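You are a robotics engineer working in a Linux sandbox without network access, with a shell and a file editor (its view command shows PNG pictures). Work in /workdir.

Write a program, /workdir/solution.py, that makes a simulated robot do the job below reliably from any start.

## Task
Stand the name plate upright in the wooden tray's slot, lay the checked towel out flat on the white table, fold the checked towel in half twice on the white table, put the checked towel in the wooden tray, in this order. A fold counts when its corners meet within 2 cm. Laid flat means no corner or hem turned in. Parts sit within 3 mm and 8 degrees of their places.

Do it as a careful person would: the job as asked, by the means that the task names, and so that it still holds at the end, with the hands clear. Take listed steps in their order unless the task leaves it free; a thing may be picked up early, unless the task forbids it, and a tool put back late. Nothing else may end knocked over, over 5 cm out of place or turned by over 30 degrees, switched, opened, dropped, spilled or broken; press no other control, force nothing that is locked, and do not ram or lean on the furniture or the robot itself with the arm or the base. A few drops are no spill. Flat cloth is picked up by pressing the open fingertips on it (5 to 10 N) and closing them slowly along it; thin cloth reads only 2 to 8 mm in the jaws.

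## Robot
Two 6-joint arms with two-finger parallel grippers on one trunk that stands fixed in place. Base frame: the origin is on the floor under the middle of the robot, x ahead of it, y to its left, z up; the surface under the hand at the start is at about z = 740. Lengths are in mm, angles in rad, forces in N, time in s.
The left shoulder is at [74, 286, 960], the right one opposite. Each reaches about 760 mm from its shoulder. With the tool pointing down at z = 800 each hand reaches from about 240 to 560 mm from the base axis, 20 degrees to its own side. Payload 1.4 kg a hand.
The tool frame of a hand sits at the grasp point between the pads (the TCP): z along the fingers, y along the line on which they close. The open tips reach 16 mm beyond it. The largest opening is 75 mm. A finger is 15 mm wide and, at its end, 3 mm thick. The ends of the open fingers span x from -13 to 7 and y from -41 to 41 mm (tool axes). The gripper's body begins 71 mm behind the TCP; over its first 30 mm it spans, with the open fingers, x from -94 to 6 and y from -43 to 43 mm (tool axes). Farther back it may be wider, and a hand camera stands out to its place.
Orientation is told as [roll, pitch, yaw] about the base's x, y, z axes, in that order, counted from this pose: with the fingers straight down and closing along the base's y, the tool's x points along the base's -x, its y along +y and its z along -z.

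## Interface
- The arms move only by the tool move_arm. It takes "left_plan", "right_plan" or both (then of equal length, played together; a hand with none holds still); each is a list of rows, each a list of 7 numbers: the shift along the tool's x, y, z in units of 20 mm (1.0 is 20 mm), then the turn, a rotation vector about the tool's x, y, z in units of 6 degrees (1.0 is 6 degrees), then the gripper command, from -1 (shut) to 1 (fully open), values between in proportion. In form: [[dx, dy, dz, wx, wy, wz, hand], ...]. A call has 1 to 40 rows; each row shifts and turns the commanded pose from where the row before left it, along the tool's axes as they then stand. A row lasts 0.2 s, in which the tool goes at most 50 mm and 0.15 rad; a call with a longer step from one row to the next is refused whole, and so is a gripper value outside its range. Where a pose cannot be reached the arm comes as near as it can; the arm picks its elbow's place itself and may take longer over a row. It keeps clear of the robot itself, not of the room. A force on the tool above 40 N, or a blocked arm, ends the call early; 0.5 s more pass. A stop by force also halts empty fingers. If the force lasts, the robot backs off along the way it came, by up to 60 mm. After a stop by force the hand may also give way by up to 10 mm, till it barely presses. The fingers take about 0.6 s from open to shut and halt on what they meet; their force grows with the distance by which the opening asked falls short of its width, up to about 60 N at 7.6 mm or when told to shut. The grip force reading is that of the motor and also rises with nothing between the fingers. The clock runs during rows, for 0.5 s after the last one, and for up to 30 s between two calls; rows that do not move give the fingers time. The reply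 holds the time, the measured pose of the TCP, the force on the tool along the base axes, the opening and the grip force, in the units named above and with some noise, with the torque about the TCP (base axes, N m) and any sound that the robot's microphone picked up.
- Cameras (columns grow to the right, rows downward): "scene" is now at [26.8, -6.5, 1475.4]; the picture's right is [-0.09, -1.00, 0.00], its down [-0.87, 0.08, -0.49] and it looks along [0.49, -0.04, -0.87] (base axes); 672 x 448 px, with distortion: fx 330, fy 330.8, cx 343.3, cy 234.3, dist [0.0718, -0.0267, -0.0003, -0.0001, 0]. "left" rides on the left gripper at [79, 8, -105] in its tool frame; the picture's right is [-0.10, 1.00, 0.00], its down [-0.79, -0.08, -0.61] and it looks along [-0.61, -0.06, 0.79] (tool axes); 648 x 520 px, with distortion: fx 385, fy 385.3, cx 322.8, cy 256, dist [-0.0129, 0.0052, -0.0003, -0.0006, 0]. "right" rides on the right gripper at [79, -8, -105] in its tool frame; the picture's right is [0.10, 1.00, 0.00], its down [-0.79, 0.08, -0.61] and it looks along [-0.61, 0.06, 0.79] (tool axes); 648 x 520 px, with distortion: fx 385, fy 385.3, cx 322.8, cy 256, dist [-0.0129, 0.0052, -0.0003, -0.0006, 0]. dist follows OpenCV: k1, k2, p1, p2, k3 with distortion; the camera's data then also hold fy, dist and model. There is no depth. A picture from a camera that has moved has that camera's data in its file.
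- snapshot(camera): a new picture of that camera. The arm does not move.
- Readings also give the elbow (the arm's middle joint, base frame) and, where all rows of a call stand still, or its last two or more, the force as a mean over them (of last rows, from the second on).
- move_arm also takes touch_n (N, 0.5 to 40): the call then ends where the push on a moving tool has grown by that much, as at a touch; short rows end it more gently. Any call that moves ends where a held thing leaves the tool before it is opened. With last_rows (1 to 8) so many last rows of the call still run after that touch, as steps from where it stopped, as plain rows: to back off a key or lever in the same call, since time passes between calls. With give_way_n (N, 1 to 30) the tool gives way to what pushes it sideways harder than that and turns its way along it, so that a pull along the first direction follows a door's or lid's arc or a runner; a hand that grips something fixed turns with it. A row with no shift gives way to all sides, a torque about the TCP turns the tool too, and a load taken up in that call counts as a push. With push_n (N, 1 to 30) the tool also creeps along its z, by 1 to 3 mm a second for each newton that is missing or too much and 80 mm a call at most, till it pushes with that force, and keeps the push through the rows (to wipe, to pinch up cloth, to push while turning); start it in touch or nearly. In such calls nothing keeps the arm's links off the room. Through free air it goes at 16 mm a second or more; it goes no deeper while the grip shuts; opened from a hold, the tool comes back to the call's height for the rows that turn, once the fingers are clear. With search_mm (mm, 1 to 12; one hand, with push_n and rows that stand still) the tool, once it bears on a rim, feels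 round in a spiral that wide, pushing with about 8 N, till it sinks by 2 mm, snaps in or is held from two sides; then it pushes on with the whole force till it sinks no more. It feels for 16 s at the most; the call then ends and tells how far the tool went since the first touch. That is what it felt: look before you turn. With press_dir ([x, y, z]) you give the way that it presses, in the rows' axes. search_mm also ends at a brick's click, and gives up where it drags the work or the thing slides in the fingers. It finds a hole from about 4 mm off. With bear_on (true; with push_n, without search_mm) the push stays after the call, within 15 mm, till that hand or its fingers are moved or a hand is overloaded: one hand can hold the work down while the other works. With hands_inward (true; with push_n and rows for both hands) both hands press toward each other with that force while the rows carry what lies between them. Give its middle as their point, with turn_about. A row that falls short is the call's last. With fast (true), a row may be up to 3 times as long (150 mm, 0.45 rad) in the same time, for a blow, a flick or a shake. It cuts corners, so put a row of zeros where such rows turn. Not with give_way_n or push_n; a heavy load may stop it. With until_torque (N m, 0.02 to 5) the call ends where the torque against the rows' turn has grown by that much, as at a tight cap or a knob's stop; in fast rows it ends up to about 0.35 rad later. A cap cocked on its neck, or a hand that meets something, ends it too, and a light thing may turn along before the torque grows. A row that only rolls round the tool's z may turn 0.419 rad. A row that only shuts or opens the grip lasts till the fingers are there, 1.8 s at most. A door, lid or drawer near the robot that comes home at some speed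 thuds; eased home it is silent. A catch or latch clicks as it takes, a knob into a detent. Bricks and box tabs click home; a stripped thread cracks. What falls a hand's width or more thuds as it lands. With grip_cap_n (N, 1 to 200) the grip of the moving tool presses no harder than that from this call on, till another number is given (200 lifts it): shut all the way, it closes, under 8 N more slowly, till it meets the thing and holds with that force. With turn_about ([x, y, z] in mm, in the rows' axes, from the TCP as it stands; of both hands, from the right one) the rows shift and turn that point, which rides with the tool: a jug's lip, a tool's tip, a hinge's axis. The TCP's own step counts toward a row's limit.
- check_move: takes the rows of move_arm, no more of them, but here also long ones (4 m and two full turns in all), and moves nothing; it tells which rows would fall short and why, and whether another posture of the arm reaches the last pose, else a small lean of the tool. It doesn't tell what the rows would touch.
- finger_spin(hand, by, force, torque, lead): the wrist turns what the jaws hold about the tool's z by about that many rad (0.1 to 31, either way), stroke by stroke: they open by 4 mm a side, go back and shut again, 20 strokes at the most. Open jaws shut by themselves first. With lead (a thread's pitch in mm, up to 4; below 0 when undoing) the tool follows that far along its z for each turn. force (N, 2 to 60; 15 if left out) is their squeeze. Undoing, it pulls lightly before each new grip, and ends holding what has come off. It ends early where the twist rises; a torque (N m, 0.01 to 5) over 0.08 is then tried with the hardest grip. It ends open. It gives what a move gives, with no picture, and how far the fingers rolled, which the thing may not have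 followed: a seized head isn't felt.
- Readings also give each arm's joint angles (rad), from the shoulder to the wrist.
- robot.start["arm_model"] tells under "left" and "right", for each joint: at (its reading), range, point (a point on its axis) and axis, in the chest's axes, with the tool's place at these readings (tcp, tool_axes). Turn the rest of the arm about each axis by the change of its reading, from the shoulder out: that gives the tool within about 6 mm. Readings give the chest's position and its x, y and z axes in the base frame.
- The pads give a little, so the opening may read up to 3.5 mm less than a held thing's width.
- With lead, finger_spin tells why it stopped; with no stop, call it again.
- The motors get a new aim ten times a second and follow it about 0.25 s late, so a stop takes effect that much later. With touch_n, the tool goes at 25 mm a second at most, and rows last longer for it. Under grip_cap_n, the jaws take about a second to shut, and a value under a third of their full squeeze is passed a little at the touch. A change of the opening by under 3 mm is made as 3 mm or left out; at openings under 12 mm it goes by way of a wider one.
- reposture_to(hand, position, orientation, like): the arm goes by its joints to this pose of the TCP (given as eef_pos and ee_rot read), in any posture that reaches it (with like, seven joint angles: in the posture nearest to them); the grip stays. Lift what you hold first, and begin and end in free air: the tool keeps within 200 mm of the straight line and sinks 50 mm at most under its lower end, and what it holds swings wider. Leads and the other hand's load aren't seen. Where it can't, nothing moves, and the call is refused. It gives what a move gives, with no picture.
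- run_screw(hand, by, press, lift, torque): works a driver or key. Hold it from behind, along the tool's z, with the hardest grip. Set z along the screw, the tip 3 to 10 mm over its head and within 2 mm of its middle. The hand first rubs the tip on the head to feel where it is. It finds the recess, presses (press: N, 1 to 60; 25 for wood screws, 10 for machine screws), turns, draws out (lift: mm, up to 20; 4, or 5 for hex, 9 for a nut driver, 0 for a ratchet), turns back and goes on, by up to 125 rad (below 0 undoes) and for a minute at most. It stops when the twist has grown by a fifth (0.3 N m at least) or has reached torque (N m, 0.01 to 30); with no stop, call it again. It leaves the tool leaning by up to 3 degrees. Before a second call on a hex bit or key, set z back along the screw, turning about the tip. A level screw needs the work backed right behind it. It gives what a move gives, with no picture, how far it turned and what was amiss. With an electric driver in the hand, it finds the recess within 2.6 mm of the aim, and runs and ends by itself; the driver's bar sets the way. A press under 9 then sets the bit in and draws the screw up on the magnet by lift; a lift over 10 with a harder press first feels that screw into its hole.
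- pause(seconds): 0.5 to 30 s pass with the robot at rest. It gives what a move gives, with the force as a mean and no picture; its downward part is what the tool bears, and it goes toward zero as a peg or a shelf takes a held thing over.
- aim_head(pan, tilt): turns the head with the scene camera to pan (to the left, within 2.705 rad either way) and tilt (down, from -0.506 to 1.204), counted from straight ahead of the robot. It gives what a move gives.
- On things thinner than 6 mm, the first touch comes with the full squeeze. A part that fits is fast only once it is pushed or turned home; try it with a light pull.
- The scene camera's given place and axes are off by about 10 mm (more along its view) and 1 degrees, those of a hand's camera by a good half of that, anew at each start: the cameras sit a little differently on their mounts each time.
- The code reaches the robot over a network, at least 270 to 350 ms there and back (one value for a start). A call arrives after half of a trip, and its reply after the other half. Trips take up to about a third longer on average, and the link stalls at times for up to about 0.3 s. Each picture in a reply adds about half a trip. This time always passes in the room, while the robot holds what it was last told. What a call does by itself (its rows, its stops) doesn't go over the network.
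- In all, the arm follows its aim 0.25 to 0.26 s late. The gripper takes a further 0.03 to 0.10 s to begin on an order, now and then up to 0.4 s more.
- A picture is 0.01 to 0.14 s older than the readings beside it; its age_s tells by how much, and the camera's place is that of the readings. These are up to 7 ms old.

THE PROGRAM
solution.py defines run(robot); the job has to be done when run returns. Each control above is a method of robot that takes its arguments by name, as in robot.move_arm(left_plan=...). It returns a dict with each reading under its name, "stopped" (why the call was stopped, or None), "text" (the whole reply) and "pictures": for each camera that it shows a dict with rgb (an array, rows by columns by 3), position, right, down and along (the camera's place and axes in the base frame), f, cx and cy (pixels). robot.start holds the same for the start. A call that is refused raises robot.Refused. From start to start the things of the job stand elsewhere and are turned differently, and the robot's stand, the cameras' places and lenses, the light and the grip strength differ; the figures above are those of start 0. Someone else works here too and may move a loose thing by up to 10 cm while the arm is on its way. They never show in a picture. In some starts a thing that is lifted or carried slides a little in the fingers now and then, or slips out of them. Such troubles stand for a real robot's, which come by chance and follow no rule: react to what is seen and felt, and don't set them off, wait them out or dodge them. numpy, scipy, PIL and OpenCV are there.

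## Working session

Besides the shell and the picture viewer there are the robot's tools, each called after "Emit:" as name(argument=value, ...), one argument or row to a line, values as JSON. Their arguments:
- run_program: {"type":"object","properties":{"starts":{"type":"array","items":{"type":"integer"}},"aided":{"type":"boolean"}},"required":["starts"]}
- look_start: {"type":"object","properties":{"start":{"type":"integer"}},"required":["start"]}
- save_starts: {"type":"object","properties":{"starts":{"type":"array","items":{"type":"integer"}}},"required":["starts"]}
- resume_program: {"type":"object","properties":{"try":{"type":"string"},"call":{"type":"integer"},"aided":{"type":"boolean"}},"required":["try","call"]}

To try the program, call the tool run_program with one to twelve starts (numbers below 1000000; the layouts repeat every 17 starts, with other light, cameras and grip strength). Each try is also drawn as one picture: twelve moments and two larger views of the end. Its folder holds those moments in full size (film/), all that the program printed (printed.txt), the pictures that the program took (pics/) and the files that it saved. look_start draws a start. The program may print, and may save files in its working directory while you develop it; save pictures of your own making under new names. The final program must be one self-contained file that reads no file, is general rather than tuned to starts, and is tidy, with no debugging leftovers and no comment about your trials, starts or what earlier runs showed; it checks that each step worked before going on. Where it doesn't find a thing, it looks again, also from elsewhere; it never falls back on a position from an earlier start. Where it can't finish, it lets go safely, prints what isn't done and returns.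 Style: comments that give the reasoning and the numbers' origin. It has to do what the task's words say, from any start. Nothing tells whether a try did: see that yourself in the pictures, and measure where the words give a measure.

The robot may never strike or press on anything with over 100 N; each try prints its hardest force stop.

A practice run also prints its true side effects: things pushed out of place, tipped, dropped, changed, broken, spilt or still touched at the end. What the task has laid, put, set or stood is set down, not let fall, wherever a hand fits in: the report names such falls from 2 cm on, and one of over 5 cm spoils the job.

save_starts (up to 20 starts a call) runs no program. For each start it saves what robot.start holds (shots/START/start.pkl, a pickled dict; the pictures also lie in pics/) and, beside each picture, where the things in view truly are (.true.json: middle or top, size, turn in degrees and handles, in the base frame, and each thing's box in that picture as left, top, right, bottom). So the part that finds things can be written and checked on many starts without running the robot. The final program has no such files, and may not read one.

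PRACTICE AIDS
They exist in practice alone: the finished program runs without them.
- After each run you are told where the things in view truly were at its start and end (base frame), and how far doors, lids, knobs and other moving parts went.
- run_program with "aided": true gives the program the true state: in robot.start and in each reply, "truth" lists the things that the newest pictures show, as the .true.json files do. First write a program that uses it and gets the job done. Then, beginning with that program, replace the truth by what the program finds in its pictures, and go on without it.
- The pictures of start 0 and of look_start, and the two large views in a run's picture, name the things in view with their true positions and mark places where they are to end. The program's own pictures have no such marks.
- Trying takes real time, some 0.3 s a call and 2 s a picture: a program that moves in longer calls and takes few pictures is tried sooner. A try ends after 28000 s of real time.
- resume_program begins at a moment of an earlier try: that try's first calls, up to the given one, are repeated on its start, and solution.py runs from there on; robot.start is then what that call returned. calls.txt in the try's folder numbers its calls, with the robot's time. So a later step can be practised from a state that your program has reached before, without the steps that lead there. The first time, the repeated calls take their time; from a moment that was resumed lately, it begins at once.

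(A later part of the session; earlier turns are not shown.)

```bash
cd /workdir && cat src/a_core.py
```

```text
from collections import namedtuple

import numpy as np
import cv2
from scipy import ndimage, optimize
from scipy.spatial.transform import Rotation

HANDS = ("left", "right")
SIDE = {"left": 1.0, "right": -1.0}
OTHER = {"left": "right", "right": "left"}
UP = np.array([0.0, 0.0, 1.0])
TABLE_Z = 740.0                       # given height of the work surface
TIP = 16.0                            # the fingertips reach this far beyond the TCP
OPEN_MM = 75.0
DOWN = np.diag([-1.0, 1.0, -1.0])     # tool axes at roll = pitch = yaw = 0
HAND_HULL = np.array([(x, y, z) for y in (-50, 50) for x, z in ((-94, -71), (6, -71), (50, -90), (100, -100))])  # body, camera


class Trouble(Exception):
    """A step cannot be done."""


# ---------------------------------------------------------------- geometry

def vec(*v):
    return np.array(v, float)


def norm(v):
    return float(np.linalg.norm(v))


def unit(v):
    return np.asarray(v, float) / max(norm(v), 1e-9)


def at_height(p, z):
    return vec(p[0], p[1], z)


def heading(v):
    return float(np.arctan2(v[1], v[0]))


def along(angle):
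    return vec(np.cos(angle), np.sin(angle), 0.0)


def wrap(angle, period=2 * np.pi):
    return (angle + period / 2) % period - period / 2


def rot(v):
    return Rotation.from_rotvec(v).as_matrix()


def rotvec(R):
    return Rotation.from_matrix(R).as_rotvec()


def tool_down(yaw, lean=0.0, roll=0.0):
    """Fingers down with the hand camera looking toward yaw; lean swings the fingertips
    that way (about the closing line), roll swings them to the left of it."""
    cy, sy, cl, sl, cr, sr = np.cos(yaw), np.sin(yaw), np.cos(lean), np.sin(lean), np.cos(roll), np.sin(roll)
    return (np.array([[cy, -sy, 0], [sy, cy, 0], [0, 0, 1]]) @ np.array([[cl, 0, -sl], [0, 1, 0], [sl, 0, cl]])
            @ np.array([[1, 0, 0], [0, cr, -sr], [0, sr, cr]]) @ DOWN)


# ---------------------------------------------------------------- arm kinematics

class Arm:
    """Closed-form kinematics; the lengths and limits are taken from the robot's arm_model.
    Joints here: azimuth, shoulder, elbow, wrist pitch, wrist side tilt, roll."""

    def __init__(self, model, chest):
        point, axis = np.array(model["point"]) + chest, np.array(model["axis"])
        at, limits = np.array(model["at"]), np.array(model["range"])
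        self.base = at_height(point[0], point[1][2])
        self.offset = norm(point[1] - self.base)
        self.upper, self.fore = norm(point[3] - point[1]), norm(point[4] - point[3])
        self.crank = at[1] + at[3] - np.arccos((point[4] - point[3])[2] / self.fore)
        wrist = point[6] + axis[6] * ((point[5] - point[6]) @ axis[6])
        self.link = norm(wrist - point[4])
        self.tcp = np.array(model["tool_axes"]) @ (np.array(model["tcp"]) + chest - wrist)
        self.limits = np.array([[-2.5, 2.5], limits[1], limits[3], limits[4],
                                limits[5] - np.pi / 2, limits[6]])
        self.error = np.zeros(6)
        self.floor = lambda points: TABLE_Z          # how high the things under these points are

    def points(self, q):
        """Shoulder, elbow, wrist pitch joint and wrist centre."""
        out = along(q[0])
        pts = [self.base + self.offset * out]
        for length, a in ((self.upper, q[1]), (self.fore, q[1] + q[2] - self.crank),
                          (self.link, q[1] + q[2] + q[3])):
            pts.append(pts[-1] + length * (out * np.sin(a) + UP * np.cos(a)))
        return pts

    def pose(self, q):
        R = self.axes(q[0], q[1] + q[2] + q[3], q[4], q[5])
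        return self.points(q)[3] + R @ self.tcp, R

    @staticmethod
    def axes(azimuth, pitch, side, roll):
        return rot(UP * azimuth) @ Rotation.from_euler("YXZ", [pitch, side, roll]).as_matrix()

    def angles(self, p, R):
        """The inverse of axes."""
        azimuth = heading(p - R @ self.tcp - self.base)
        c, s = np.cos(azimuth), np.sin(azimuth)
        M = np.array([[c, s, 0], [-s, c, 0], [0, 0, 1]]) @ R
        return vec(azimuth, np.arctan2(M[0, 2], M[2, 2]) % (2 * np.pi),
                   -np.arcsin(np.clip(M[1, 2], -1, 1)), np.arctan2(M[1, 0], M[1, 1]))

    def true(self, p, R, sign=1.0):
        """Where the hand is when it reads (p, R): each joint's reading is off by a steady angle."""
        q = self.joints(p, R)
        return (p, R) if q is None else self.pose(q + sign * self.error)

    def read(self, p, R):
        return self.true(p, R, -1.0)

    def joints(self, p, R):
        """The elbow-up solution, or None beyond the arm's length."""
        w = p - R @ self.tcp - self.base
        azimuth, pitch, side, roll = self.angles(p, R)
        r = np.hypot(w[0], w[1]) - self.offset - self.link * np.sin(pitch)
        z = w[2] - self.link * np.cos(pitch)
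        bend = (r * r + z * z - self.upper ** 2 - self.fore ** 2) / (2 * self.upper * self.fore)
        if abs(bend) >= 1:
            return None
        bend = np.arccos(bend)
        shoulder = np.arctan2(r, z) - np.arctan2(self.fore * np.sin(bend), self.upper + self.fore * np.cos(bend))
        elbow = bend + self.crank
        return vec(azimuth, shoulder, elbow, pitch - shoulder - elbow, side, roll)

    def margin(self, p, R):
        """Rad left to the nearest joint limit; a nearly straight elbow counts as one."""
        q = self.joints(p, R)
        if q is None:
            return -1.0
        q = q - self.error
        return float(min((q - self.limits[:, 0]).min(), (self.limits[:, 1] - q).min(),
                         q[2] - self.crank - 0.3))

    def fits(self, p, R, margin=0.1):
        hull = p + HAND_HULL @ R.T
        return (hull[:, 2] - self.floor(hull)).min() > 12 and self.margin(p, R) > margin

    def reach(self, tip, yaw, lean=0.0, on_table=False, slew=90):
        """The pose with the fingertips at tip that is nearest to the wished lean and yaw, slew degrees off at the
        most. On the table both tips must be level, and beyond 38 degrees of lean the camera would touch."""
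        leans = np.arange(-22, 39, 4) if on_table else np.arange(-10, 91, 8)
        rolls = [0] if on_table else np.arange(-60, 61, 10)
        grid = np.radians([(t, l, r) for t in np.arange(-slew, slew + 1, 5 if on_table else 10) for l in leans for r in rolls])
        grid = np.vstack([[0, lean, 0], grid])
        cost = (9 if on_table else 1) * grid[:, 0] ** 2 + (grid[:, 1] - lean) ** 2 + 1.5 * grid[:, 2] ** 2
        for turn, tilt, roll in grid[np.argsort(cost, kind="stable")]:
            R = tool_down(yaw + turn, tilt, roll)
            p = tip - TIP * R[:, 2]
            if self.fits(p, R) and (not on_table or self.margin(p + 60 * UP, R) > 0.05):
                return p, R
        return None

    def hold(self, tip, yaw, swing=0.0):
        """The same for a hand that carries cloth. It swings its fingers away from the robot, as wished or to
        gain reach, if possible about the base's y, which doesn't twist a hem held between both hands."""
        outward = heading(tip - self.base)
        grid = np.array([(tilt, share * outward, turn) for tilt in np.radians(np.arange(-35, 100, 5))
                         for share in (0, 0.35, 0.7, 1) for turn in np.radians(np.arange(-180, 180, 15))])
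        cost = 0.3 * (grid[:, 0] - swing) ** 2 + 2 * (grid[:, 1] * np.sin(grid[:, 0])) ** 2 + grid[:, 2] ** 2
        for tilt, way, turn in grid[np.argsort(cost, kind="stable")]:
            R = rot(tilt * along(way - np.pi / 2)) @ tool_down(yaw + turn)
            p = tip - TIP * R[:, 2]
            if self.fits(p, R, 0.12):
                return p, R
        return None


# ---------------------------------------------------------------- cameras

class View:
    """A picture with the pinhole model of its camera (R: right, down, along as columns)."""

    def __init__(self, picture, camera="scene"):
        self.camera, self.tool, self.opening = camera, None, OPEN_MM
        self.rgb = np.ascontiguousarray(picture["rgb"][:, :, :3]).astype(np.uint8)
        self.K = np.array([[picture["f"], 0, picture["cx"]],
                           [0, picture.get("fy", picture["f"]), picture["cy"]], [0, 0, 1.0]])
        self.dist = np.array(picture.get("dist", np.zeros(5)), float)
        axes = np.array([picture["right"], picture["down"], picture["along"]], float).T
        self.R = Rotation.from_matrix(axes).as_matrix()
        self.p = np.array(picture["position"], float)
        self.given = self.p, self.R

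    def hues(self, blur=0.8):
        """log(R/G) and log(G/B): shadows hardly change these."""
        f = cv2.GaussianBlur(self.rgb.astype(np.float32), (0, 0), blur) + 4
        return np.log(f[..., 0] / f[..., 1]), np.log(f[..., 1] / f[..., 2])

    def hidden(self):
        """The pixels that a hand camera's own fingers and gripper cover, with a margin."""
        mask = np.zeros(self.rgb.shape[:2], np.uint8)
        if self.tool is not None:
            p, R = self.tool
            for side in (-1, 1):
                finger = [(x, side * (self.opening / 2 + y), z) for x, y, z in
                          ((7, 0, 16), (7, 3, 16), (-13, 0, 16), (7, 27, -50), (-50, 0, -60), (7, 0, -75), (7, 20, -75))]
                cv2.fillConvexPoly(mask, cv2.convexHull(self.project(p + finger @ R.T).astype(np.int32)), 1)
            mask[int(self.project(p + R @ vec(6, 0, -64))[1]):] = 1
        return cv2.dilate(mask, np.ones((13, 13), np.uint8)) > 0

    def inside(self, pixels, margin=0):
        rows, columns = self.rgb.shape[:2]
        return ((pixels >= margin) & (pixels <= vec(columns - 1, rows - 1) - margin)).all(-1)

    def project(self, points):
        points = np.asarray(points, float)
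        c = (points - self.p) @ self.R
        depth = np.maximum(c[..., 2], 1e-3)
        x, y = c[..., 0] / depth, c[..., 1] / depth
        r2 = np.minimum(x * x + y * y, 2.2)       # the lens polynomial holds only within the picture
        k1, k2, p1, p2, k3 = self.dist[:5]
        gain = 1 + r2 * (k1 + r2 * (k2 + r2 * k3))
        u = x * gain + 2 * p1 * x * y + p2 * (r2 + 2 * x * x)
        v = y * gain + p1 * (r2 + 2 * y * y) + 2 * p2 * x * y
        return np.stack([self.K[0, 0] * u + self.K[0, 2], self.K[1, 1] * v + self.K[1, 2]], -1)

    def rays(self, pixels):
        pixels = np.asarray(pixels, float)
        flat = cv2.undistortPoints(pixels.reshape(-1, 1, 2), self.K, self.dist).reshape(-1, 2)
        d = np.c_[flat, np.ones(len(flat))] @ self.R.T
        return (d / np.linalg.norm(d, axis=1, keepdims=True)).reshape(pixels.shape[:-1] + (3,))

    def on_level(self, pixels, z):
        d = self.rays(pixels)
        return self.p + d * ((z - self.p[2]) / np.minimum(d[..., 2], -1e-3))[..., None]


# ---------------------------------------------------------------- motion

ROW_MM, ROW_RAD = 20.0, np.radians(6.0)      # the units of a move_arm row


class Body:
    """Moves the arms to poses in the base frame. Rows are relative, so the commanded pose
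    (aim) is kept here; it differs from the measured one when a hand presses on something."""

    def __init__(self, robot):
        self.robot, self.now = robot, robot.start
        chest = np.array(self.now["chest position"], float)
        self.arm = {h: Arm(robot.start["arm_model"][h], chest) for h in HANDS}
        self.grip = {h: 1.0 for h in HANDS}
        self.told = {h: self.reading(h) for h in HANDS}
        self.mount = {camera: np.zeros(6) for camera in ("scene",) + HANDS}    # shift and turn, camera axes
        self.seat = {}                                                         # hand cameras, tool axes
        for hand in HANDS:
            view, (p, R) = View(robot.start["pictures"][hand]), self.reading(hand)
            self.seat[hand] = R.T @ (view.p - p), R.T @ view.R

    def reading(self, hand):
        R = Rotation.from_euler("xyz", self.now[hand + "_ee_rot"]).as_matrix() @ DOWN
        return np.array(self.now[hand + "_eef_pos"], float), R

    def pose(self, hand):
        return self.arm[hand].true(*self.reading(hand))

    def aim(self, hand):
        return self.arm[hand].true(*self.told[hand])

    def tip(self, hand):
        p, R = self.pose(hand)
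        return p + TIP * R[:, 2]

    def width(self, hand):
        return float(self.now[hand + "_grip_width"])

    def look(self, camera):
        view = View(self.robot.snapshot(camera=camera)["pictures"][camera], camera)
        if camera in HANDS:
            view.opening = self.width(camera)
        return self.correct(view)

    def correct(self, view):
        """Puts the view's camera where it truly is; a hand's view also gets the tool's pose."""
        p, R = view.given
        if view.camera in HANDS:
            shift, turn = self.seat[view.camera]
            view.tool = self.arm[view.camera].true(p - R @ turn.T @ shift, R @ turn.T)
            p, R = view.tool[0] + view.tool[1] @ shift, view.tool[1] @ turn
        mount = self.mount[view.camera]
        view.p, view.R = p + R @ mount[:3], R @ rot(mount[3:])
        return view

    def play(self, paths, **options):
        """paths: for each hand a list of (position, axes, grip), one for each row."""
        count = max(len(path) for path in paths.values())
        paths = {h: [(*self.arm[h].read(p, R), grip) for p, R, grip in path] for h, path in paths.items()}
        plans, last = {h: [] for h in paths}, dict(self.told)
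        for k in range(count):
            ends = {h: path[min(k, len(path) - 1)] for h, path in paths.items()}
            parts = max(max(norm(p - last[h][0]) / 49, norm(rotvec(last[h][1].T @ R)) / 0.148)
                        for h, (p, R, _) in ends.items())       # a row goes 50 mm and 0.15 rad at the most
            parts /= 3 if options.get("fast") else 1
            for hand, (*end, grip) in ends.items():
                for p, R in self.route(hand, last[hand], end, int(parts) + 1, False):
                    p0, R0 = last[hand]
                    row = np.r_[R0.T @ (p - p0) / ROW_MM, rotvec(R0.T @ R) / ROW_RAD, np.clip(grip, -1, 1)]
                    plans[hand].append([float(x) for x in row])
                    last[hand] = p, R
        for first in range(0, max(map(len, plans.values())), 40):
            part = {hand + "_plan": rows[first:first + 40] for hand, rows in plans.items()}
            self.now = self.robot.move_arm(**part, **options)
            for hand in plans:
                self.grip[hand] = part[hand + "_plan"][-1][6]
            if self.now["stopped"]:
                break
        stopped = self.now["stopped"]
        for hand, path in paths.items():
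            p, R = self.reading(hand)
            astray = norm(p - path[-1][0]) > 35 or norm(rotvec(R.T @ path[-1][1])) > 0.12
            self.told[hand] = (p, R) if self.now["stopped"] or astray else path[-1][:2]
            stopped = stopped or (astray and "fell short")
        return stopped

    def settle(self, hands):
        """For hands in free air. A row that falls a little short ends its call unnoticed, and all later
        rows are off by as much; friction alone leaves 7 mm and 1.2 degrees. An absolute move sets that right."""
        for hand in hands:
            (p, R), (aim, axes) = self.reading(hand), self.told[hand]
            if norm(p - aim) > 9 or norm(rotvec(R.T @ axes)) > 0.025:
                print("  settle", hand[0], "%.0f %.1f" % (norm(p - aim), np.degrees(norm(rotvec(R.T @ axes)))))
                try:
                    self.now = self.robot.reposture_to(
                        hand=hand, position=aim.tolist(), like=list(self.now[hand + "_joint angles"]),
                        orientation=Rotation.from_matrix(axes @ DOWN).as_euler("xyz").tolist())
                except self.robot.Refused:
                    self.told[hand] = p, R

    def route(self, hand, start, goal, count, by_joints):
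        """count poses from start to goal, on a straight line or evenly in the joints."""
        arm = self.arm[hand]
        steps = np.arange(1, count + 1) / count
        if by_joints:
            q0, q1 = arm.joints(*start), arm.joints(*goal)
            if q0 is not None and q1 is not None:
                return [arm.pose(q0 + s * (q1 - q0)) for s in steps]
        turn = rotvec(start[1].T @ goal[1])
        return [(start[0] + s * (goal[0] - start[0]), start[1] @ rot(s * turn)) for s in steps]

    def move(self, goals, step=40.0, by_joints=False, grip=None, rest=0, **options):
        """goals: for each hand a pose or a list of poses, passed together, at step mm a row."""
        goals = {h: g if isinstance(g, list) else [g] for h, g in goals.items()}
        last = {h: self.aim(h) for h in goals}
        paths = {h: [] for h in goals}
        for k in range(max(len(g) for g in goals.values())):
            ends = {h: g[min(k, len(g) - 1)] for h, g in goals.items()}
            count = 1
            while True:
                legs = {h: self.route(h, last[h], ends[h], count, by_joints) for h in goals}
                over = max(max(norm(b[0] - a[0]) / step, norm(rotvec(a[1].T @ b[1])) / 0.14)
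                           for h, leg in legs.items() for a, b in zip([last[h]] + leg, leg))
                if over <= 1.0:
                    break
                count = max(count + 1, int(count * over))
            for h, leg in legs.items():
                paths[h] += [(p, R, self.grip[h] if grip is None else grip) for p, R in leg]
            last = ends
        return self.play({h: path + path[-1:] * rest for h, path in paths.items()}, **options)

    def approach(self, hand, goal, back, distances):
        """Nears goal by way of these distances along back. Friction leaves the hand a few mm off its aim,
        by a lag that changes little while no joint turns back; each step makes up for most of the lag read."""
        self.move({hand: (goal[0] + distances[0] * back, goal[1])}, step=6, rest=1)
        for before, distance in zip(distances, distances[1:]):
            (p, R), (aim, axes) = self.pose(hand), self.aim(hand)
            lag = goal[0] + before * back - p
            self.move({hand: (aim + 0.75 * lag + (distance - before) * back, goal[1] @ R.T @ axes)}, step=6, rest=1)

    def jaws(self, hands, grip, rows=4, rest=2, **options):
        """Brings the fingers to grip over that many rows while the arms stand still."""
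        paths = {}
        for hand in hands:
            values = list(np.linspace(self.grip[hand], grip, rows + 1)[1:]) + [grip] * rest
            paths[hand] = [(*self.aim(hand), g) for g in values]
        return self.play(paths, **options)


def opening(mm):
    """The gripper command for that opening."""
    return 2.0 * mm / OPEN_MM - 1.0
```

```bash
cd /workdir && cat src/j_job.py
```

```text
# ---------------------------------------------------------------- the robot at the table

PRESS = 16.0               # the soft arm turns this overtravel into the 5 to 10 N that a pinch needs
HEAD_TILT = 1.05           # with the head straight, the scene camera then sees the whole table


class Station:
    """The robot with calibrated cameras, and where the tray stands."""

    def __init__(self, robot):
        self.robot, self.body = robot, Body(robot)
        self.tray = self.table = self.near = self.surveyed = None

    def park(self, hands=HANDS):
        """Beside the table's near corners the arms hide nothing from the scene camera."""
        goals = {h: (vec(250, SIDE[h] * 520, 980), tool_down(SIDE[h] * np.pi / 4)) for h in hands}
        goals = {h: goal for h, goal in goals.items() if norm(self.body.aim(h)[0] - goal[0]) > 15}
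        if goals:
            self.body.move(goals, step=45, by_joints=True)
            self.body.settle(goals)

    def hand_view(self, hand, tip, yaw, lean=0.0):
        pose = self.body.arm[hand].reach(tip, np.radians(yaw), np.radians(lean))
        if pose is None:
            return None
        self.body.move({hand: pose}, step=45, by_joints=True, grip=1.0)
        return self.body.look(hand)

    def head_view(self, pan=0.0):
        self.robot.aim_head(pan=float(pan), tilt=HEAD_TILT)
        return self.body.look("scene")

    def find_tray(self):
        """With the head straight first, then turned to either side."""
        for pan in (0.0, -0.6, 0.6, -0.3):
            view = self.head_view(pan)
            tray = tray_pose(view)
            if tray is not None:
                return tray, view
        raise Trouble("the wooden tray is not to be seen")

    def survey(self):
        """Shows the tray to all three cameras and calibrates them on it. Turning the head brings the
        tray to the part of the scene picture where the towel will be."""
        self.park()
        for _ in range(3):
            tray, first = self.find_tray()
            x, y, side = tray[0], tray[1], np.sign(tray[1])
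            self.near = "left" if side > 0 else "right"
            far = OTHER[self.near]
            views = [first] + [self.head_view(heading(tray) + side * turn) for turn in (-0.1, 0.45)]
            self.robot.aim_head(pan=0.0, tilt=HEAD_TILT)
            views += [self.hand_view(far, vec(min(x - 110, 380), side * min(abs(y) - 340, 40), 880), 0),   # for the fingertips
                      self.hand_view(far, vec(min(x - 130, 370), side * min(abs(y) - 170, 130), 1020), side * 50, 10),
                      self.hand_view(far, vec(min(x - 20, 450), side * min(abs(y) - 220, 130), 980), side * 90, 15)]
            self.park([far])
            views += [self.hand_view(self.near, vec(x - 110, y - side * 300, 880), -side * 10),
                      self.hand_view(self.near, vec(x - 80, y - side * 50, 930), side * 90),
                      self.hand_view(self.near, vec(x - 130, y, 840), 0, -15),
                      self.hand_view(self.near, vec(x - 130, y, 950), 0)]
            self.park([self.near])
            if norm((self.find_tray()[0] - tray) * (1, 1, 150)) > 5:
                continue                                    # it was moved meanwhile
            self.surveyed = [view for view in views if view is not None], tray
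            self.tray, agreeing = calibrate(self.body, *self.surveyed)
            if len(agreeing) >= 6 and len(set(agreeing)) == 3:
                self.table = find_table(self.body.correct(first), self.tray)
                return
        raise Trouble("the cameras do not agree on the tray")

    def look_at_table(self, holding=()):
        """The table from above, with the free hands out of the way. The tray may have been moved."""
        self.park([hand for hand in HANDS if hand not in holding])
        view = self.body.look("scene")
        tray = None if holding else tray_pose(view)
        if tray is not None:
            self.tray = tray
        return Top(view, self.table, self.tray)

    def feel_table(self):
        """A pinch needs both fingertips level within a degree, which the cameras alone don't give. So
        each hand bears on the bare table with one fingertip and then the other, in two directions."""
        body, touches = self.body, []
        for hand in HANDS:
            base = body.arm[hand].base[:2]
            for _ in range(3):
                spots = self.look_at_table().bare(70)
                spots = spots[(np.linalg.norm(spots - base, axis=1) < 450) & (spots[:, 0] > 280)]
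                if not len(spots):
                    break
                spot = spots[np.linalg.norm(spots - vec(420, SIDE[hand] * 150), axis=1).argmin()]
                felt = []
                for yaw in (0.0, -SIDE[hand] * np.pi / 2):
                    for side in (-1, 1):
                        R = tool_down(yaw, 0.0, side * np.radians(-5))
                        p = at_height(spot, TABLE_Z) - TIP * R[:, 2]
                        if side < 0:
                            body.move({hand: (p + 45 * UP, R)}, by_joints=True, grip=1.0)
                        body.move({hand: [(p + 12 * UP, R)] * (side < 0) + [(p - PRESS * UP, R)]}, step=9, rest=2)
                        felt.append((hand, side, body.reading(hand)))
                    body.move({hand: (p + 60 * UP, R)}, step=20)
                if np.linalg.norm(self.look_at_table().bare(50) - spot, axis=1).min() < 5:    # and it still is bare
                    touches += felt
                    break
        calibrate(body, *self.surveyed, touches)

    def clear(self, hand, poses, grip):
        """Whether the arm passes these poses without meeting a limit or the robot's stand."""
        if min(self.body.arm[hand].margin(*pose) for pose in poses) < 0.1:
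            return False
        rows, (p0, R0) = [], self.body.told[hand]
        for p, R in (self.body.arm[hand].read(*pose) for pose in poses):
            rows.append([float(v) for v in np.r_[R0.T @ (p - p0) / ROW_MM, rotvec(R0.T @ R) / ROW_RAD, grip]])
            p0, R0 = p, R
        return "fall short" not in self.robot.check_move(**{hand + "_plan": rows})["text"]


# ---------------------------------------------------------------- step 1: the name plate

SURE = 0.55                # the lettering scores 0.7 to 0.9, other things under 0.4
PAD = vec(-3, 0, 8)        # the middle of the pads' last 16 mm, tool axes
PLATE_GRIP = vec(0, 0, 16)     # 12 mm under the top edge: the fingertips stay above the slot's box
SPARE = vec(3, 0, 0)           # room for the last corrections


class PlateWork:
    """The plate is held by its two narrow edges: so the hand gets to it even under the stand's
    overhang, and its camera sees the plate's foot and the slot together."""

    def __init__(self, station):
        self.station, self.body, self.hand = station, station.body, station.near

    def run(self):
        plate = None
        for _ in range(5):
            held, plate = self.pick_up(plate or self.search()), None
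            if held is None:
                continue
            if abs(held[1][0, 2]) > np.sin(np.radians(19)):
                plate = self.stand_down(held)       # the camera sees it edge-on: take it anew in the open
            elif self.insert(held):
                return
        raise Trouble("the name plate does not stand in its slot")

    def search(self):
        """Looks along the strip before the tray, then along the rest of the table."""
        x, y, side = self.station.tray[0], self.station.tray[1], SIDE[self.hand]
        for back, aside in ((110, 110), (110, 20), (110, -70), (150, 60), (150, -30), (60, 200), (150, 200),
                            (110, -160), (0, 110), (0, 200), (110, 300), (0, 300), (110, 400), (0, 400)):
            view = self.station.hand_view(self.hand, vec(max(x - back, 270), y - side * aside, 865), side * 90)
            score, plate = (0, None) if view is None else Lettering(view).find()
            if score > SURE:
                facing_ahead = self.body.arm[self.hand].reach(self.body.tip(self.hand) + 10 * UP, 0.0, -0.2)
                self.body.move({self.hand: facing_ahead}, by_joints=True)
                return plate
        raise Trouble("the name plate is not to be seen")

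    def pose_at(self, plate, lean, away, up):
        """The grasp pose with that lean (degrees), shifted away from the robot and up; None if the
        arm can't get there."""
        yaw = wrap(heading(plate[1][:, 1]) - self.station.tray[2], np.pi) + self.station.tray[2]
        R = tool_down(yaw, np.radians(lean))
        p = plate[0] + plate[1] @ PLATE_GRIP - R @ PAD + vec(away, 0, up)
        way = [p + vec(50, 0, 30), p - 30 * R[:, 2] - SPARE, p - SPARE]
        return (p, R) if self.station.clear(self.hand, [(point, R) for point in way], 1.0) else None

    def look_closely(self, plate):
        """From the robot's side or, where the stand is in the way, from behind."""
        for option in ((-15, 10, 37), (-39, 64, 30), (0, 0, 38)):
            pose = self.pose_at(plate, *option)
            if pose is not None:
                way = [(pose[0] + (40, 0, 20), pose[1])] if norm(self.body.aim(self.hand)[0] - pose[0]) > 70 else []
                self.body.move({self.hand: way + [pose]}, step=30, by_joints=True, rest=1)
                score, seen = Lettering(self.body.look(self.hand)).find()
                print("hover %.2f" % score, seen and seen[0] - plate[0])
                if score > SURE:
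                    return seen
        return None

    def shift(self, by, **options):
        p, R = self.body.aim(self.hand)
        self.body.move({self.hand: (p + by, R)}, **options)

    def pick_up(self, plate):
        """Returns the plate's pose in tool axes, or None if it isn't in the hand."""
        body, hand = self.body, self.hand
        for _ in range(3):                          # till two looks agree: the plate may be moved meanwhile
            before, plate = plate, self.look_closely(plate)
            if plate is None:
                self.shift(vec(40, 0, 25))
                return None
            if norm(plate[0] - before[0]) < 10:
                break
        # Leaning the hand away from the robot, and taking the plate lower, keeps it clear of the stand.
        options = (-15, 0, 0), (-15, 4, 0), (-33, 0, -8), (-39, 4, -16), (-5, 0, 0), (10, 0, 0)
        poses = (self.pose_at(plate, *option) for option in options)
        p, R = next((pose for pose in poses if pose is not None), (None, None))
        if p is None:
            raise Trouble("the name plate is out of reach")
        body.approach(hand, (p, R), -R[:, 2], (36, 27, 0))
        body.jaws([hand], opening(2 * PLATE_HALF[0] - 10), rows=8)
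        body.jaws([hand], -1.0, rows=1, rest=1)
        p, R = body.pose(hand)
        held = R.T @ (plate[0] - p) * (1, 0, 1), R.T @ plate[1]
        if not self.holding():
            body.jaws([hand], 1.0)
        self.shift(-42 * R[:, 2], step=12)
        if not self.holding():
            self.shift(vec(40, 0, 20))
            return None
        return held

    def holding(self):
        return abs(self.body.width(self.hand) - 2 * PLATE_HALF[0] + 1.5) < 4

    def carry_pose(self, held, foot, yaw):
        """The hand's pose that holds the plate upright across yaw, with its foot's middle at foot."""
        across = heading((self.body.pose(self.hand)[1] @ held[1])[:, 1])
        R = rot(UP * (across + wrap(yaw - across, np.pi) - np.pi / 2)) @ held[1].T
        return foot + PLATE_HALF[2] * UP - R @ held[0], R

    def let_go(self):
        """Stops pressing, opens, and draws the fingers out along their length."""
        (p, R), (aim, _) = self.body.pose(self.hand), self.body.aim(self.hand)
        self.shift((p - aim) * (1, 1, 0.7))
        self.body.jaws([self.hand], 1.0)
        self.shift(-45 * R[:, 2], step=15)

    def stand_down(self, held):
        """Stands the plate on the table in front of the slot and returns its pose."""
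        tray = self.station.tray
        foot = np.r_[out_of(tray, (BOX_X - 38, 0)), TABLE_Z]
        goal = self.carry_pose(held, foot, tray[2])
        self.body.move({self.hand: (goal[0] + 38 * UP, goal[1])}, step=15)
        self.body.approach(self.hand, goal, UP, (12, 6, -7))
        self.let_go()
        return standing_plate(*foot[:2], tray[2] - np.pi / 2)

    def sight(self, held):
        """Holds the plate just behind the slot, where one picture shows both: the camera's errors then
        cancel. Returns the plate's pose in the hand and the slot's, or None for the slot."""
        body, hand, tray = self.body, self.hand, self.station.tray
        mouth = np.r_[out_of(tray, (BOX_X, 0)), BOX_Z]
        for behind in (36, 44):
            body.move({hand: self.carry_pose(held, mouth + behind * along(tray[2]) + 14 * UP, tray[2])}, step=20, rest=1)
            view = body.look(hand)
            p, R = view.tool
            plate, slot = find_held_plate(view, (p + R @ held[0], R @ held[1])), find_slot(view, tray)
            print("slot", slot and (slot[0] - mouth, np.degrees(slot[1] - tray[2]).round(1)), "plate", plate and (R.T @ (plate[0] - p) - held[0], np.degrees(rotvec(held[1].T @ R.T @ plate[1]))))
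            if plate is not None:
                held = R.T @ (plate[0] - p), R.T @ plate[1]
                if slot is not None:
                    break
        return held, slot

    def enter(self, held, slot):
        """Lowers the plate into the slot; True if it is in. From 9 mm on it can't topple any more,
        and pulling it out askew could lift the light tray."""
        body, hand = self.body, self.hand
        goal = self.carry_pose(held, *slot)
        body.move({hand: (goal[0] + 17 * UP, goal[1])}, step=12)
        body.approach(hand, goal, UP, (12, 8, 4))
        print("off", body.pose(hand)[0] - goal[0])

        def depth():
            return goal[0][2] - body.pose(hand)[0][2]

        # The soft arm turns 8 mm of overtravel into about 4 N: light enough to slide the foot about on the rim.
        self.shift(-12 * UP, step=3, rest=1)
        p, R = body.aim(hand)
        print("depth %.1f" % depth())
        for aside in (0, 3.5, -3.5):
            if depth() < 4:
                sweep = [(p + rot(UP * slot[1]) @ vec(ahead, aside, 0), R) for ahead in (-5, 5, 0)]
                body.move({hand: sweep}, step=1.2, rest=1)
                print("sweep %.1f" % depth())
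        if depth() >= 4:
            self.shift(-(SLOT_DEPTH - 2) * UP, step=4, rest=1)
        print("in %.1f" % depth())
        return depth() > 9

    def insert(self, held):
        body, hand = self.body, self.hand
        for _ in range(5):
            held, slot = self.sight(held)
            if not self.holding():
                return False
            if slot is None:                          # the tray has been moved
                self.shift(80 * UP)
                self.station.park([hand])
                self.station.tray = self.station.find_tray()[0]
                body.move({hand: self.carry_pose(held, at_height(self.station.tray, 880) - (110, 0, 0),
                                                 self.station.tray[2])}, by_joints=True)
            elif self.enter(held, slot):
                self.let_go()
                return self.seated(slot)
            else:
                body.move({hand: self.carry_pose(held, slot[0] + 16 * UP, slot[1])}, step=8)
        raise Trouble("the name plate does not go into the slot")

    def seated(self, slot):
        """The lettering must show where it is when the plate stands on the slot's floor."""
        def pose_of(x, y, yaw):
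            return vec(x, y, slot[0][2] - SLOT_DEPTH + PLATE_HALF[2]), rot(UP * yaw)

        lettering = Lettering(self.body.look(self.hand))
        score, plate = lettering.refine(pose_of, np.r_[slot[0][:2], slot[1] - np.pi / 2])
        print("seated %.2f" % score, plate[0] - slot[0])
        return score > SURE and norm((plate[0] - slot[0])[:2]) < 6
```

```bash
cd /workdir && cat src/d_towel.py; cat exp_plate.py; ls; ls tmp | head -50
```

```text
# ---------------------------------------------------------------- seeing the table and the towel

TABLE_SIZE = vec(590, 1070)       # as measured, like the towel's size
CHECK = 20.0                      # the towel is 22 by 16 checks
TOWEL = vec(440, 320)
CLOTH_Z = TABLE_Z + 1.5
RES = 2.0                         # mm a pixel in top views, about the scene camera's resolution


def level_grid(low, high):
    x, y = np.meshgrid(np.arange(low[0], high[0], RES), np.arange(low[1], high[1], RES), indexing="ij")
    return np.stack([x, y, np.full_like(x, CLOTH_Z)], -1)


def find_table(view, tray):
    """The table top's (low, high) corners. It stands square to the robot, so each edge is a line with a
    gradient nearly all along it. The stand hides the near edge, which follows from the depth."""
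    grid = level_grid((200, -1100), (1100, 1100))
    x, y = grid[:, 0, 0], grid[0, :, 1]
    red, yellow = view.hues(0.5)
    layers = [sample(image, view.project(grid)) for image in (np.log(view.rgb[..., 1] + np.float32(10)), 3 * red, 3 * yellow)]

    def edges(axis, part):
        slopes = [ndimage.gaussian_filter(layer, np.roll((2, 6), axis), order=np.roll((1, 0), axis)) for layer in layers]
        return np.percentile(np.linalg.norm(slopes, axis=0)[part], 20, axis=1 - axis)

    back = edges(0, np.s_[:, np.abs(y - tray[1] + np.sign(tray[1]) * 250) < 300]) * (np.abs(x - tray[0] - 300) < 180)
    far = x[np.argmax(back > 0.7 * back.max())]
    sides = edges(1, (x > far - 400) & (x < far - 15))
    pairs = sides * np.interp(y + TABLE_SIZE[1], y, ndimage.maximum_filter1d(sides, 21), right=0)
    right = y[np.argmax(pairs * (np.abs(y + TABLE_SIZE[1] / 2 - tray[1]) < TABLE_SIZE[1] / 2 - 70))]
    return vec(far - TABLE_SIZE[0], right), vec(far, right + TABLE_SIZE[1])


class Top:
    """The table from above, in units of the towel's red ink; the white checks look like the table."""

    def __init__(self, view, table, tray):
        self.low = table[0] - 30
        grid = level_grid(self.low, table[1] + 30)
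        self.points, pixels = grid[..., :2], view.project(grid)
        behind = view.on_level(pixels, RIM_Z + 30)
        on_tray = [(np.abs(into(tray, p)) < TRAY_HALF + (25, 8)).all(-1) for p in (grid, behind)]
        self.seen = (view.inside(pixels, 2) & (sample(view.hidden().astype(np.float32), pixels) < 0.5) &
                     (sample(view.rgb[..., 0], pixels) > 28) & ~on_tray[0] & ~on_tray[1] &
                     ((self.points > table[0] - 5) & (self.points < table[1] + 5)).all(-1))
        red = sample(view.hues(0.5)[0], pixels)
        # Against the table, log(R/G) measures 0.27 more on pink checks and 0.93 more on red ones.
        ink = np.interp(red - np.percentile(red[self.seen], 20), (0.03, 0.27, 0.5, 0.93), (0, 1, 1.5, 2))
        self.ink = (ink * self.seen).astype(np.float32)
        self.cloth = self.outline()

    def outline(self):
        """The patch that holds the most red checks, with the white ones filled in."""
        inked = cv2.morphologyEx((self.ink > 0.7).astype(np.uint8), cv2.MORPH_OPEN, np.ones((3, 3), np.uint8))
        closed = cv2.morphologyEx(inked, cv2.MORPH_CLOSE, cv2.getStructuringElement(cv2.MORPH_ELLIPSE, (21, 21)))
        labels, _ = ndimage.label(ndimage.binary_fill_holes(closed))
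        reds = np.bincount(labels.ravel(), ((self.ink > 1.6) & (labels > 0)).ravel())
        return (labels == reds.argmax()) & (reds.max() > 100)

    def share(self):
        return self.cloth.sum() * RES ** 2 / TOWEL.prod()

    def at(self, points, image=None):
        image = self.ink if image is None else image.astype(np.float32)
        return sample(image, ((points - self.low) / RES)[..., ::-1])

    def inner(self, depth):
        """The points that lie at least that deep inside the outline."""
        return self.points[cv2.distanceTransform(self.cloth.astype(np.uint8), cv2.DIST_L2, 5) * RES >= depth]

    def bare(self, clearance):
        """The points with nothing but table that far round them."""
        free = (self.seen & ~self.cloth).astype(np.uint8)
        return self.points[cv2.distanceTransform(free, cv2.DIST_L2, 5) * RES >= clearance]

    def offset(self, other, point, guess, radius, reach):
        """Where the cloth that lies round point here lies in the other view: the shift, within reach of
        guess, and how alike the two then look (0 to 1)."""
        half, more = int(radius / RES), int(reach / RES)
        patch, window = (point + cells((-n, -n), (n + 1, n + 1)) * RES for n in (half, half + more))
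        ours, weight = self.at(patch), self.at(patch, self.seen) * (np.linalg.norm(patch - point, axis=-1) < radius)
        theirs, seen = other.at(window + guess), other.at(window + guess, other.seen)
        sums = [cv2.matchTemplate(np.float32(a * seen), np.float32(b * weight), cv2.TM_CCORR)
                for a, b in ((theirs, ours), (theirs ** 2, 1), (1, ours ** 2))]
        likeness = sums[0] / np.sqrt(np.maximum(sums[1] * sums[2], 1.0))
        best = np.array(np.unravel_index(likeness.argmax(), likeness.shape))
        print("   offset", guess + (best - more) * RES, "%.2f" % likeness.max(), radius)
        return guess + (best - more) * RES, likeness.max()

    def within(self, tip, reach):
        """The point that lies deepest in the outline within reach of tip: at a corner, on its bisector."""
        depth = cv2.distanceTransform(self.cloth.astype(np.uint8), cv2.DIST_L2, 5)
        depth[np.linalg.norm(self.points - tip, axis=-1) > reach] = 0
        return self.points.reshape(-1, 2)[depth.argmax()] if depth.max() > 0 else tip

    def ends(self, worth, count):
        """The points of the towel, 90 mm or more apart, for which worth, a function of points, is highest."""
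        points, found = self.inner(1), []
        while len(points) and len(found) < count:
            found.append(points[np.argmax(worth(points))])
            points = points[np.linalg.norm(points - found[-1], axis=1) > 90]
        return found

    def extent(self, frame, low, high):
        """The box, in that frame, round all ink between low and high; None if there is next to none."""
        points = into(frame, self.points[self.cloth & (self.ink > 0.6)])
        points = points[((points > low) & (points < high)).all(1)]
        return np.percentile(points, (0.5, 99.5), axis=0) + [[-RES / 2], [RES / 2]] if len(points) > 100 else None

    def grain(self, point):
        """The heading of the threads round point, to a quarter turn: the checks' edges run along them."""
        slopes = as_complex(np.stack(np.gradient(ndimage.gaussian_filter(self.ink, 1)), -1))
        slopes = slopes[self.seen & (np.linalg.norm(self.points - point, axis=-1) < 35)]
        return float(np.angle((np.abs(slopes) * np.exp(4j * np.angle(slopes))).sum()) / 4)

    def stripe(self, frame, low, high):
        """Where along that frame's x, to a period, the middle of an inked stripe lies between low and high."""
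        points = out_of(frame, np.mgrid[low[0]:high[0]:RES, low[1]:high[1]:RES].transpose(1, 2, 0))
        seen = self.at(points, self.seen) > 0.9
        ink = (self.at(points) - (self.at(points) * seen).sum(0) / np.maximum(seen.sum(0), 1)) * seen
        return np.angle((ink * np.exp(1j * np.pi * into(frame, points)[..., 0] / CHECK)).sum()) * CHECK / np.pi

    def reds(self):
        """The middles of the red checks."""
        smooth = ndimage.gaussian_filter(self.ink, 4 / RES)
        peaks = self.points[(smooth == ndimage.maximum_filter(smooth, 9)) & (smooth > 1.35) & self.cloth]
        if not len(peaks):
            return peaks
        around = np.mgrid[-14:15:2, -14:15:2].reshape(2, -1).T
        around = around[np.linalg.norm(around, axis=1) < 15]
        for _ in range(3):
            weights = np.clip(self.at(peaks[:, None] + around) - 1.2, 1e-3, 0.5)
            peaks = peaks + weights @ around / weights.sum(1, keepdims=True)
        return peaks

    def sheets(self, reds=None):
        """The open parts of the towel, the largest first. Each starts from two red checks, if possible with a third at a right angle."""
        reds = self.reds() if reds is None else reds
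        z = as_complex(reds)
        seeds, found, used = [], [], set()
        for i, j in zip(*np.nonzero(np.abs(np.abs(z - z[:, None]) - 2 * CHECK) < 5)):
            step = z[j] - z[i]
            seeds.append((abs(abs(step) - 2 * CHECK) + min(np.abs(z - z[i] - 1j * step).min(), 8), i, np.angle(step)))
        for _, i, angle in sorted(seeds):
            if i not in used:
                found.append(Sheet(self, reds, i, angle))
                used.update(found[-1].members)
        found.sort(key=lambda sheet: -len(sheet.members))
        return [sheet for k, sheet in enumerate(found)
                if all(np.isin(sheet.members, larger.members).mean() < 0.5 for larger in found[:k])]


def as_complex(points):
    return np.asarray(points, float) @ (1, 1j)


def cells(low, high):
    return np.mgrid[low[0]:high[0], low[1]:high[1]].transpose(1, 2, 0)


def on_towel(points):
    return ((points > 0) & (points < TOWEL)).all(-1)


Corner = namedtuple("Corner", "flaw frame")       # frame: (x, y, yaw), with the cloth in its first quadrant
CORNERS = [vec(x * TOWEL[0], y * TOWEL[1], k * np.pi / 2) for k, (x, y) in enumerate(((0, 0), (1, 0), (1, 1), (0, 1)))]
ROUND_CORNER = (cells((-1, -1), (3, 3)).reshape(-1, 2) + 0.5) * CHECK      # 3 by 3 checks and the table next to them
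CLEAN = 0.36        # a corner that lies flat has a flaw of 0.05 to 0.3, one with a check missing over 0.55


class Sheet:
    """An open part of the towel, followed from red check to red check. Places on the cloth are
    counted in mm from corner 0, with x along a long hem."""

    def __init__(self, top, reds, seed, angle):
        self.top, self.turn = top, np.exp(1j * angle)
        self.members, self.on_cloth, self.on_table = [seed], np.zeros((1, 2)), reds[[seed]]
        steps = 2 * CHECK * np.array([(1, 0), (0, 1), (-1, 0), (0, -1)])
        while True:
            nexts, joined = np.unique((self.on_cloth[:, None] + steps).reshape(-1, 2), axis=0, return_counts=True)
            misses = as_complex(reds) - as_complex(self.place(nexts))[:, None]
            back = as_complex(self.on_table)[np.linalg.norm(nexts[:, None] - self.on_cloth, axis=-1).argmin(1)]
            misses /= np.exp(1j * np.angle(back - as_complex(self.place(nexts)) + 1e-9))[:, None]
            # A ridge brings the next check nearer, but hardly takes it aside.
            gaps = np.hypot(misses.real / np.where(misses.real > 0, 2.5, 1), misses.imag) / np.minimum(joined, 1.5)[:, None]
            gaps[:, self.members] = gaps[np.isin(as_complex(nexts), as_complex(self.on_cloth))] = np.inf
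            fits = gaps.min(1) < min(gaps.min() + 1.5, 5.5)       # the surest ones first
            if not fits.any():
                break
            self.members += list(gaps.argmin(1)[fits])
            self.on_cloth, self.on_table = np.vstack([self.on_cloth, nexts[fits]]), reds[self.members]
        self.find_hems()
        self.corners = [Corner(self.flaws(out_of(corner, ROUND_CORNER)), self.frames(corner[:2]) + (0, 0, corner[2]))
                        for corner in CORNERS]

    def frames(self, points):
        """Where these places of the cloth lie and how it is turned there: a rigid fit to the checks near each."""
        m, z, q = as_complex(self.on_cloth), as_complex(self.on_table), as_complex(points)[..., None]
        squares = np.abs(q - m) ** 2
        wide, close = (np.exp((squares.min(-1, keepdims=True) - squares) / (2 * s * s)) for s in (70, 25))
        wide, close = wide / wide.sum(-1, keepdims=True), close / close.sum(-1, keepdims=True)
        turn = (wide * (z - (wide @ z)[..., None]) * np.conj(m - (wide @ m)[..., None])).sum(-1) + 20 * self.turn
        place = close @ z + turn / np.abs(turn) * (q[..., 0] - close @ m)
        return np.stack([place.real, place.imag, np.angle(turn)], -1)

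    def place(self, points):
        return self.frames(points)[..., :2]

    def pattern(self, points):
        """Two sets of stripes add up to 0 (white), 1 (pink) or 2 (red)."""
        return (np.abs(wrap(points - self.on_cloth[0], 2 * CHECK)) < CHECK / 2).sum(-1)

    def find_hems(self):
        """Lays the towel's rectangle at the place that looks most like a corner and takes in most checks."""
        options = []
        for turn in np.arange(4) * np.pi / 2:
            tips = (self.on_cloth[:, None] - out_of(vec(0, 0, turn), (cells((0, 0), (2, 2)) + 0.5) * CHECK).reshape(-1, 2))
            tips = tips.reshape(-1, 2)
            flaws = self.flaws(tips[:, None] + out_of(vec(0, 0, turn), ROUND_CORNER))
            for k in np.argsort(flaws)[:4]:
                for frame in (np.r_[tips[k], turn], np.r_[out_of(np.r_[tips[k], turn], (TOWEL[1], 0)), turn + np.pi / 2]):
                    checks = into(frame, self.on_cloth)       # in doubt, the hem that shows more is the long one
                    options.append((on_towel(checks).sum() - 30 * min(flaws[k], 0.5) - flaws[k] + np.ptp(checks[:, 0]) / 1e4, frame))
        frame = max(options, key=lambda option: option[0])[1]
        self.on_cloth, self.turn = into(frame, self.on_cloth).round(), self.turn * np.exp(1j * frame[2])

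    def errors(self, points, inside, unseen=0.6):
        """How far the ink at these places is from the expected one; a check that is missing is off by 1 or 2."""
        places = self.place(points)
        return np.where(self.top.at(places, self.top.seen) > 0.5,
                        np.abs(self.top.at(places) - self.pattern(points) * inside), unseen)

    def flaws(self, points):
        """The three worst errors round a corner. The fingers often hide the outer checks, which is no flaw by itself."""
        errors = self.errors(points, ROUND_CORNER.min(1) > 0, np.where(ROUND_CORNER.max(1) < 2 * CHECK, 0.47, 0.3))
        return np.sqrt(np.mean(np.sort(errors)[..., -3:] ** 2, -1))

    def faults(self):
        """For each of the towel's checks, whether it is not where it belongs."""
        checks = (cells((0, 0), np.int32(TOWEL / CHECK)) + 0.5) * CHECK
        return self.errors(checks, 1) > 0.6

    def insets(self, k):
        """How far from its two ends the hem that starts at corner k first lies open for three checks, on bare table."""
        count = int(TOWEL[k % 2] / CHECK)
        checks = (cells((0, -1), (count, 3)) + 0.5) * CHECK
        good = (self.errors(out_of(CORNERS[k], checks), checks[..., 1] > 0) < 0.6).all(1)
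        starts = np.flatnonzero(np.convolve(good, np.ones(3), "valid") == 3)
        return CHECK * (vec(starts[0], count - 3 - starts[-1]) if len(starts) else vec(count, count))

    def scale(self):
        """How large a mm of flat cloth shows, along and across: the camera's calibration leaves about 2 percent."""
        steps, runs = self.on_cloth[:, None] - self.on_cloth, np.linalg.norm(self.on_table[:, None] - self.on_table, axis=-1)
        return vec(*(np.median(np.r_[runs[(steps == step).all(-1)] / (2 * CHECK), 1.0]) for step in 2 * CHECK * np.eye(2)))

    def slack(self):
        """By how much the shortest of the four hems is too short: ridges take that up."""
        tips = np.array([corner.frame[:2] for corner in self.corners])
        return float(np.max(np.tile(TOWEL * self.scale(), 2) - np.linalg.norm(np.roll(tips, -1, 0) - tips, axis=1)))

    def white_corner(self):
        return int(np.argmin([self.pattern(out_of(corner, (CHECK / 2, CHECK / 2))) for corner in CORNERS]))

    def tip_ink(self, k, close, shift):
        """How much ink a close view shows at the tip of corner k, against the same piece of each hem two checks on."""
        tip, shares = cells((2, -4), (16, 5)).reshape(-1, 2) * 2 + 1.0, []
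        for order in (1, -1):
            pieces = (out_of(CORNERS[k], (tip + (on, 0))[:, ::order]) for on in (0, 2 * CHECK))
            ours, usual = (close.at(self.place(piece) + shift).sum() for piece in pieces)
            shares.append(ours / max(usual, 10))
        print("   nick", k, "%.2f %.2f" % tuple(shares))
        return np.mean(shares)

    def outline(self):
        """The frame (x, y, yaw) in the middle of all that shows ink, and its size along and across the checks."""
        frame = self.frames(self.on_cloth.mean(0))
        points = into(frame, self.top.points[self.top.cloth & (self.top.ink > 0.6)])
        low, high = np.percentile(points, (0.2, 99.8), axis=0)
        return np.r_[out_of(frame, (low + high) / 2), frame[2]], (high - low + RES) / self.scale()

def run(robot):
    r=Spy(robot,False); s=Station(r); s.survey()
    _pickle.dump((s.tray,s.body.mount,{h:s.body.arm[h].error for h in HANDS}),open('cal.pkl','wb'))
    print('tray',s.tray[:2],np.degrees(s.tray[2]).round(2))
    try: PlateWork(s).run()
    except Trouble as e: print('TROUBLE',e)
    s.park(); s.body.look('scene')
__pycache__
core0.py
exp.py
exp_cloth.py
exp_plate.py
expc.py
old
pics
runs
shots
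solution.py
src
start0
tmp
tools
a.png
a.py
b.png
cal.pkl
cal.py
cal0.py
cal11.py
cal16.py
cal2.py
cal3.py
cal4.py
cal52_4.py
cal57_5.py
cal6.py
chk.py
d.py
d_towel_040.py
d_towel_old.py
e.py
eB.py
eC.py
eF.py
eF1.py
eF2.py
eG.py
eG2.py
eH.py
eJ.py
eP.py
eR.py
eS.py
eT.py
eT2.py
eU.py
eV.py
eW.py
eX.py
eY.py
fine.py
head.py
k_052.py
k_cloth_040.py
k_cloth_old.py
l_052.py
lab.py
lib.py
m_052.py
mod.py
mod2.py
pl.py
```

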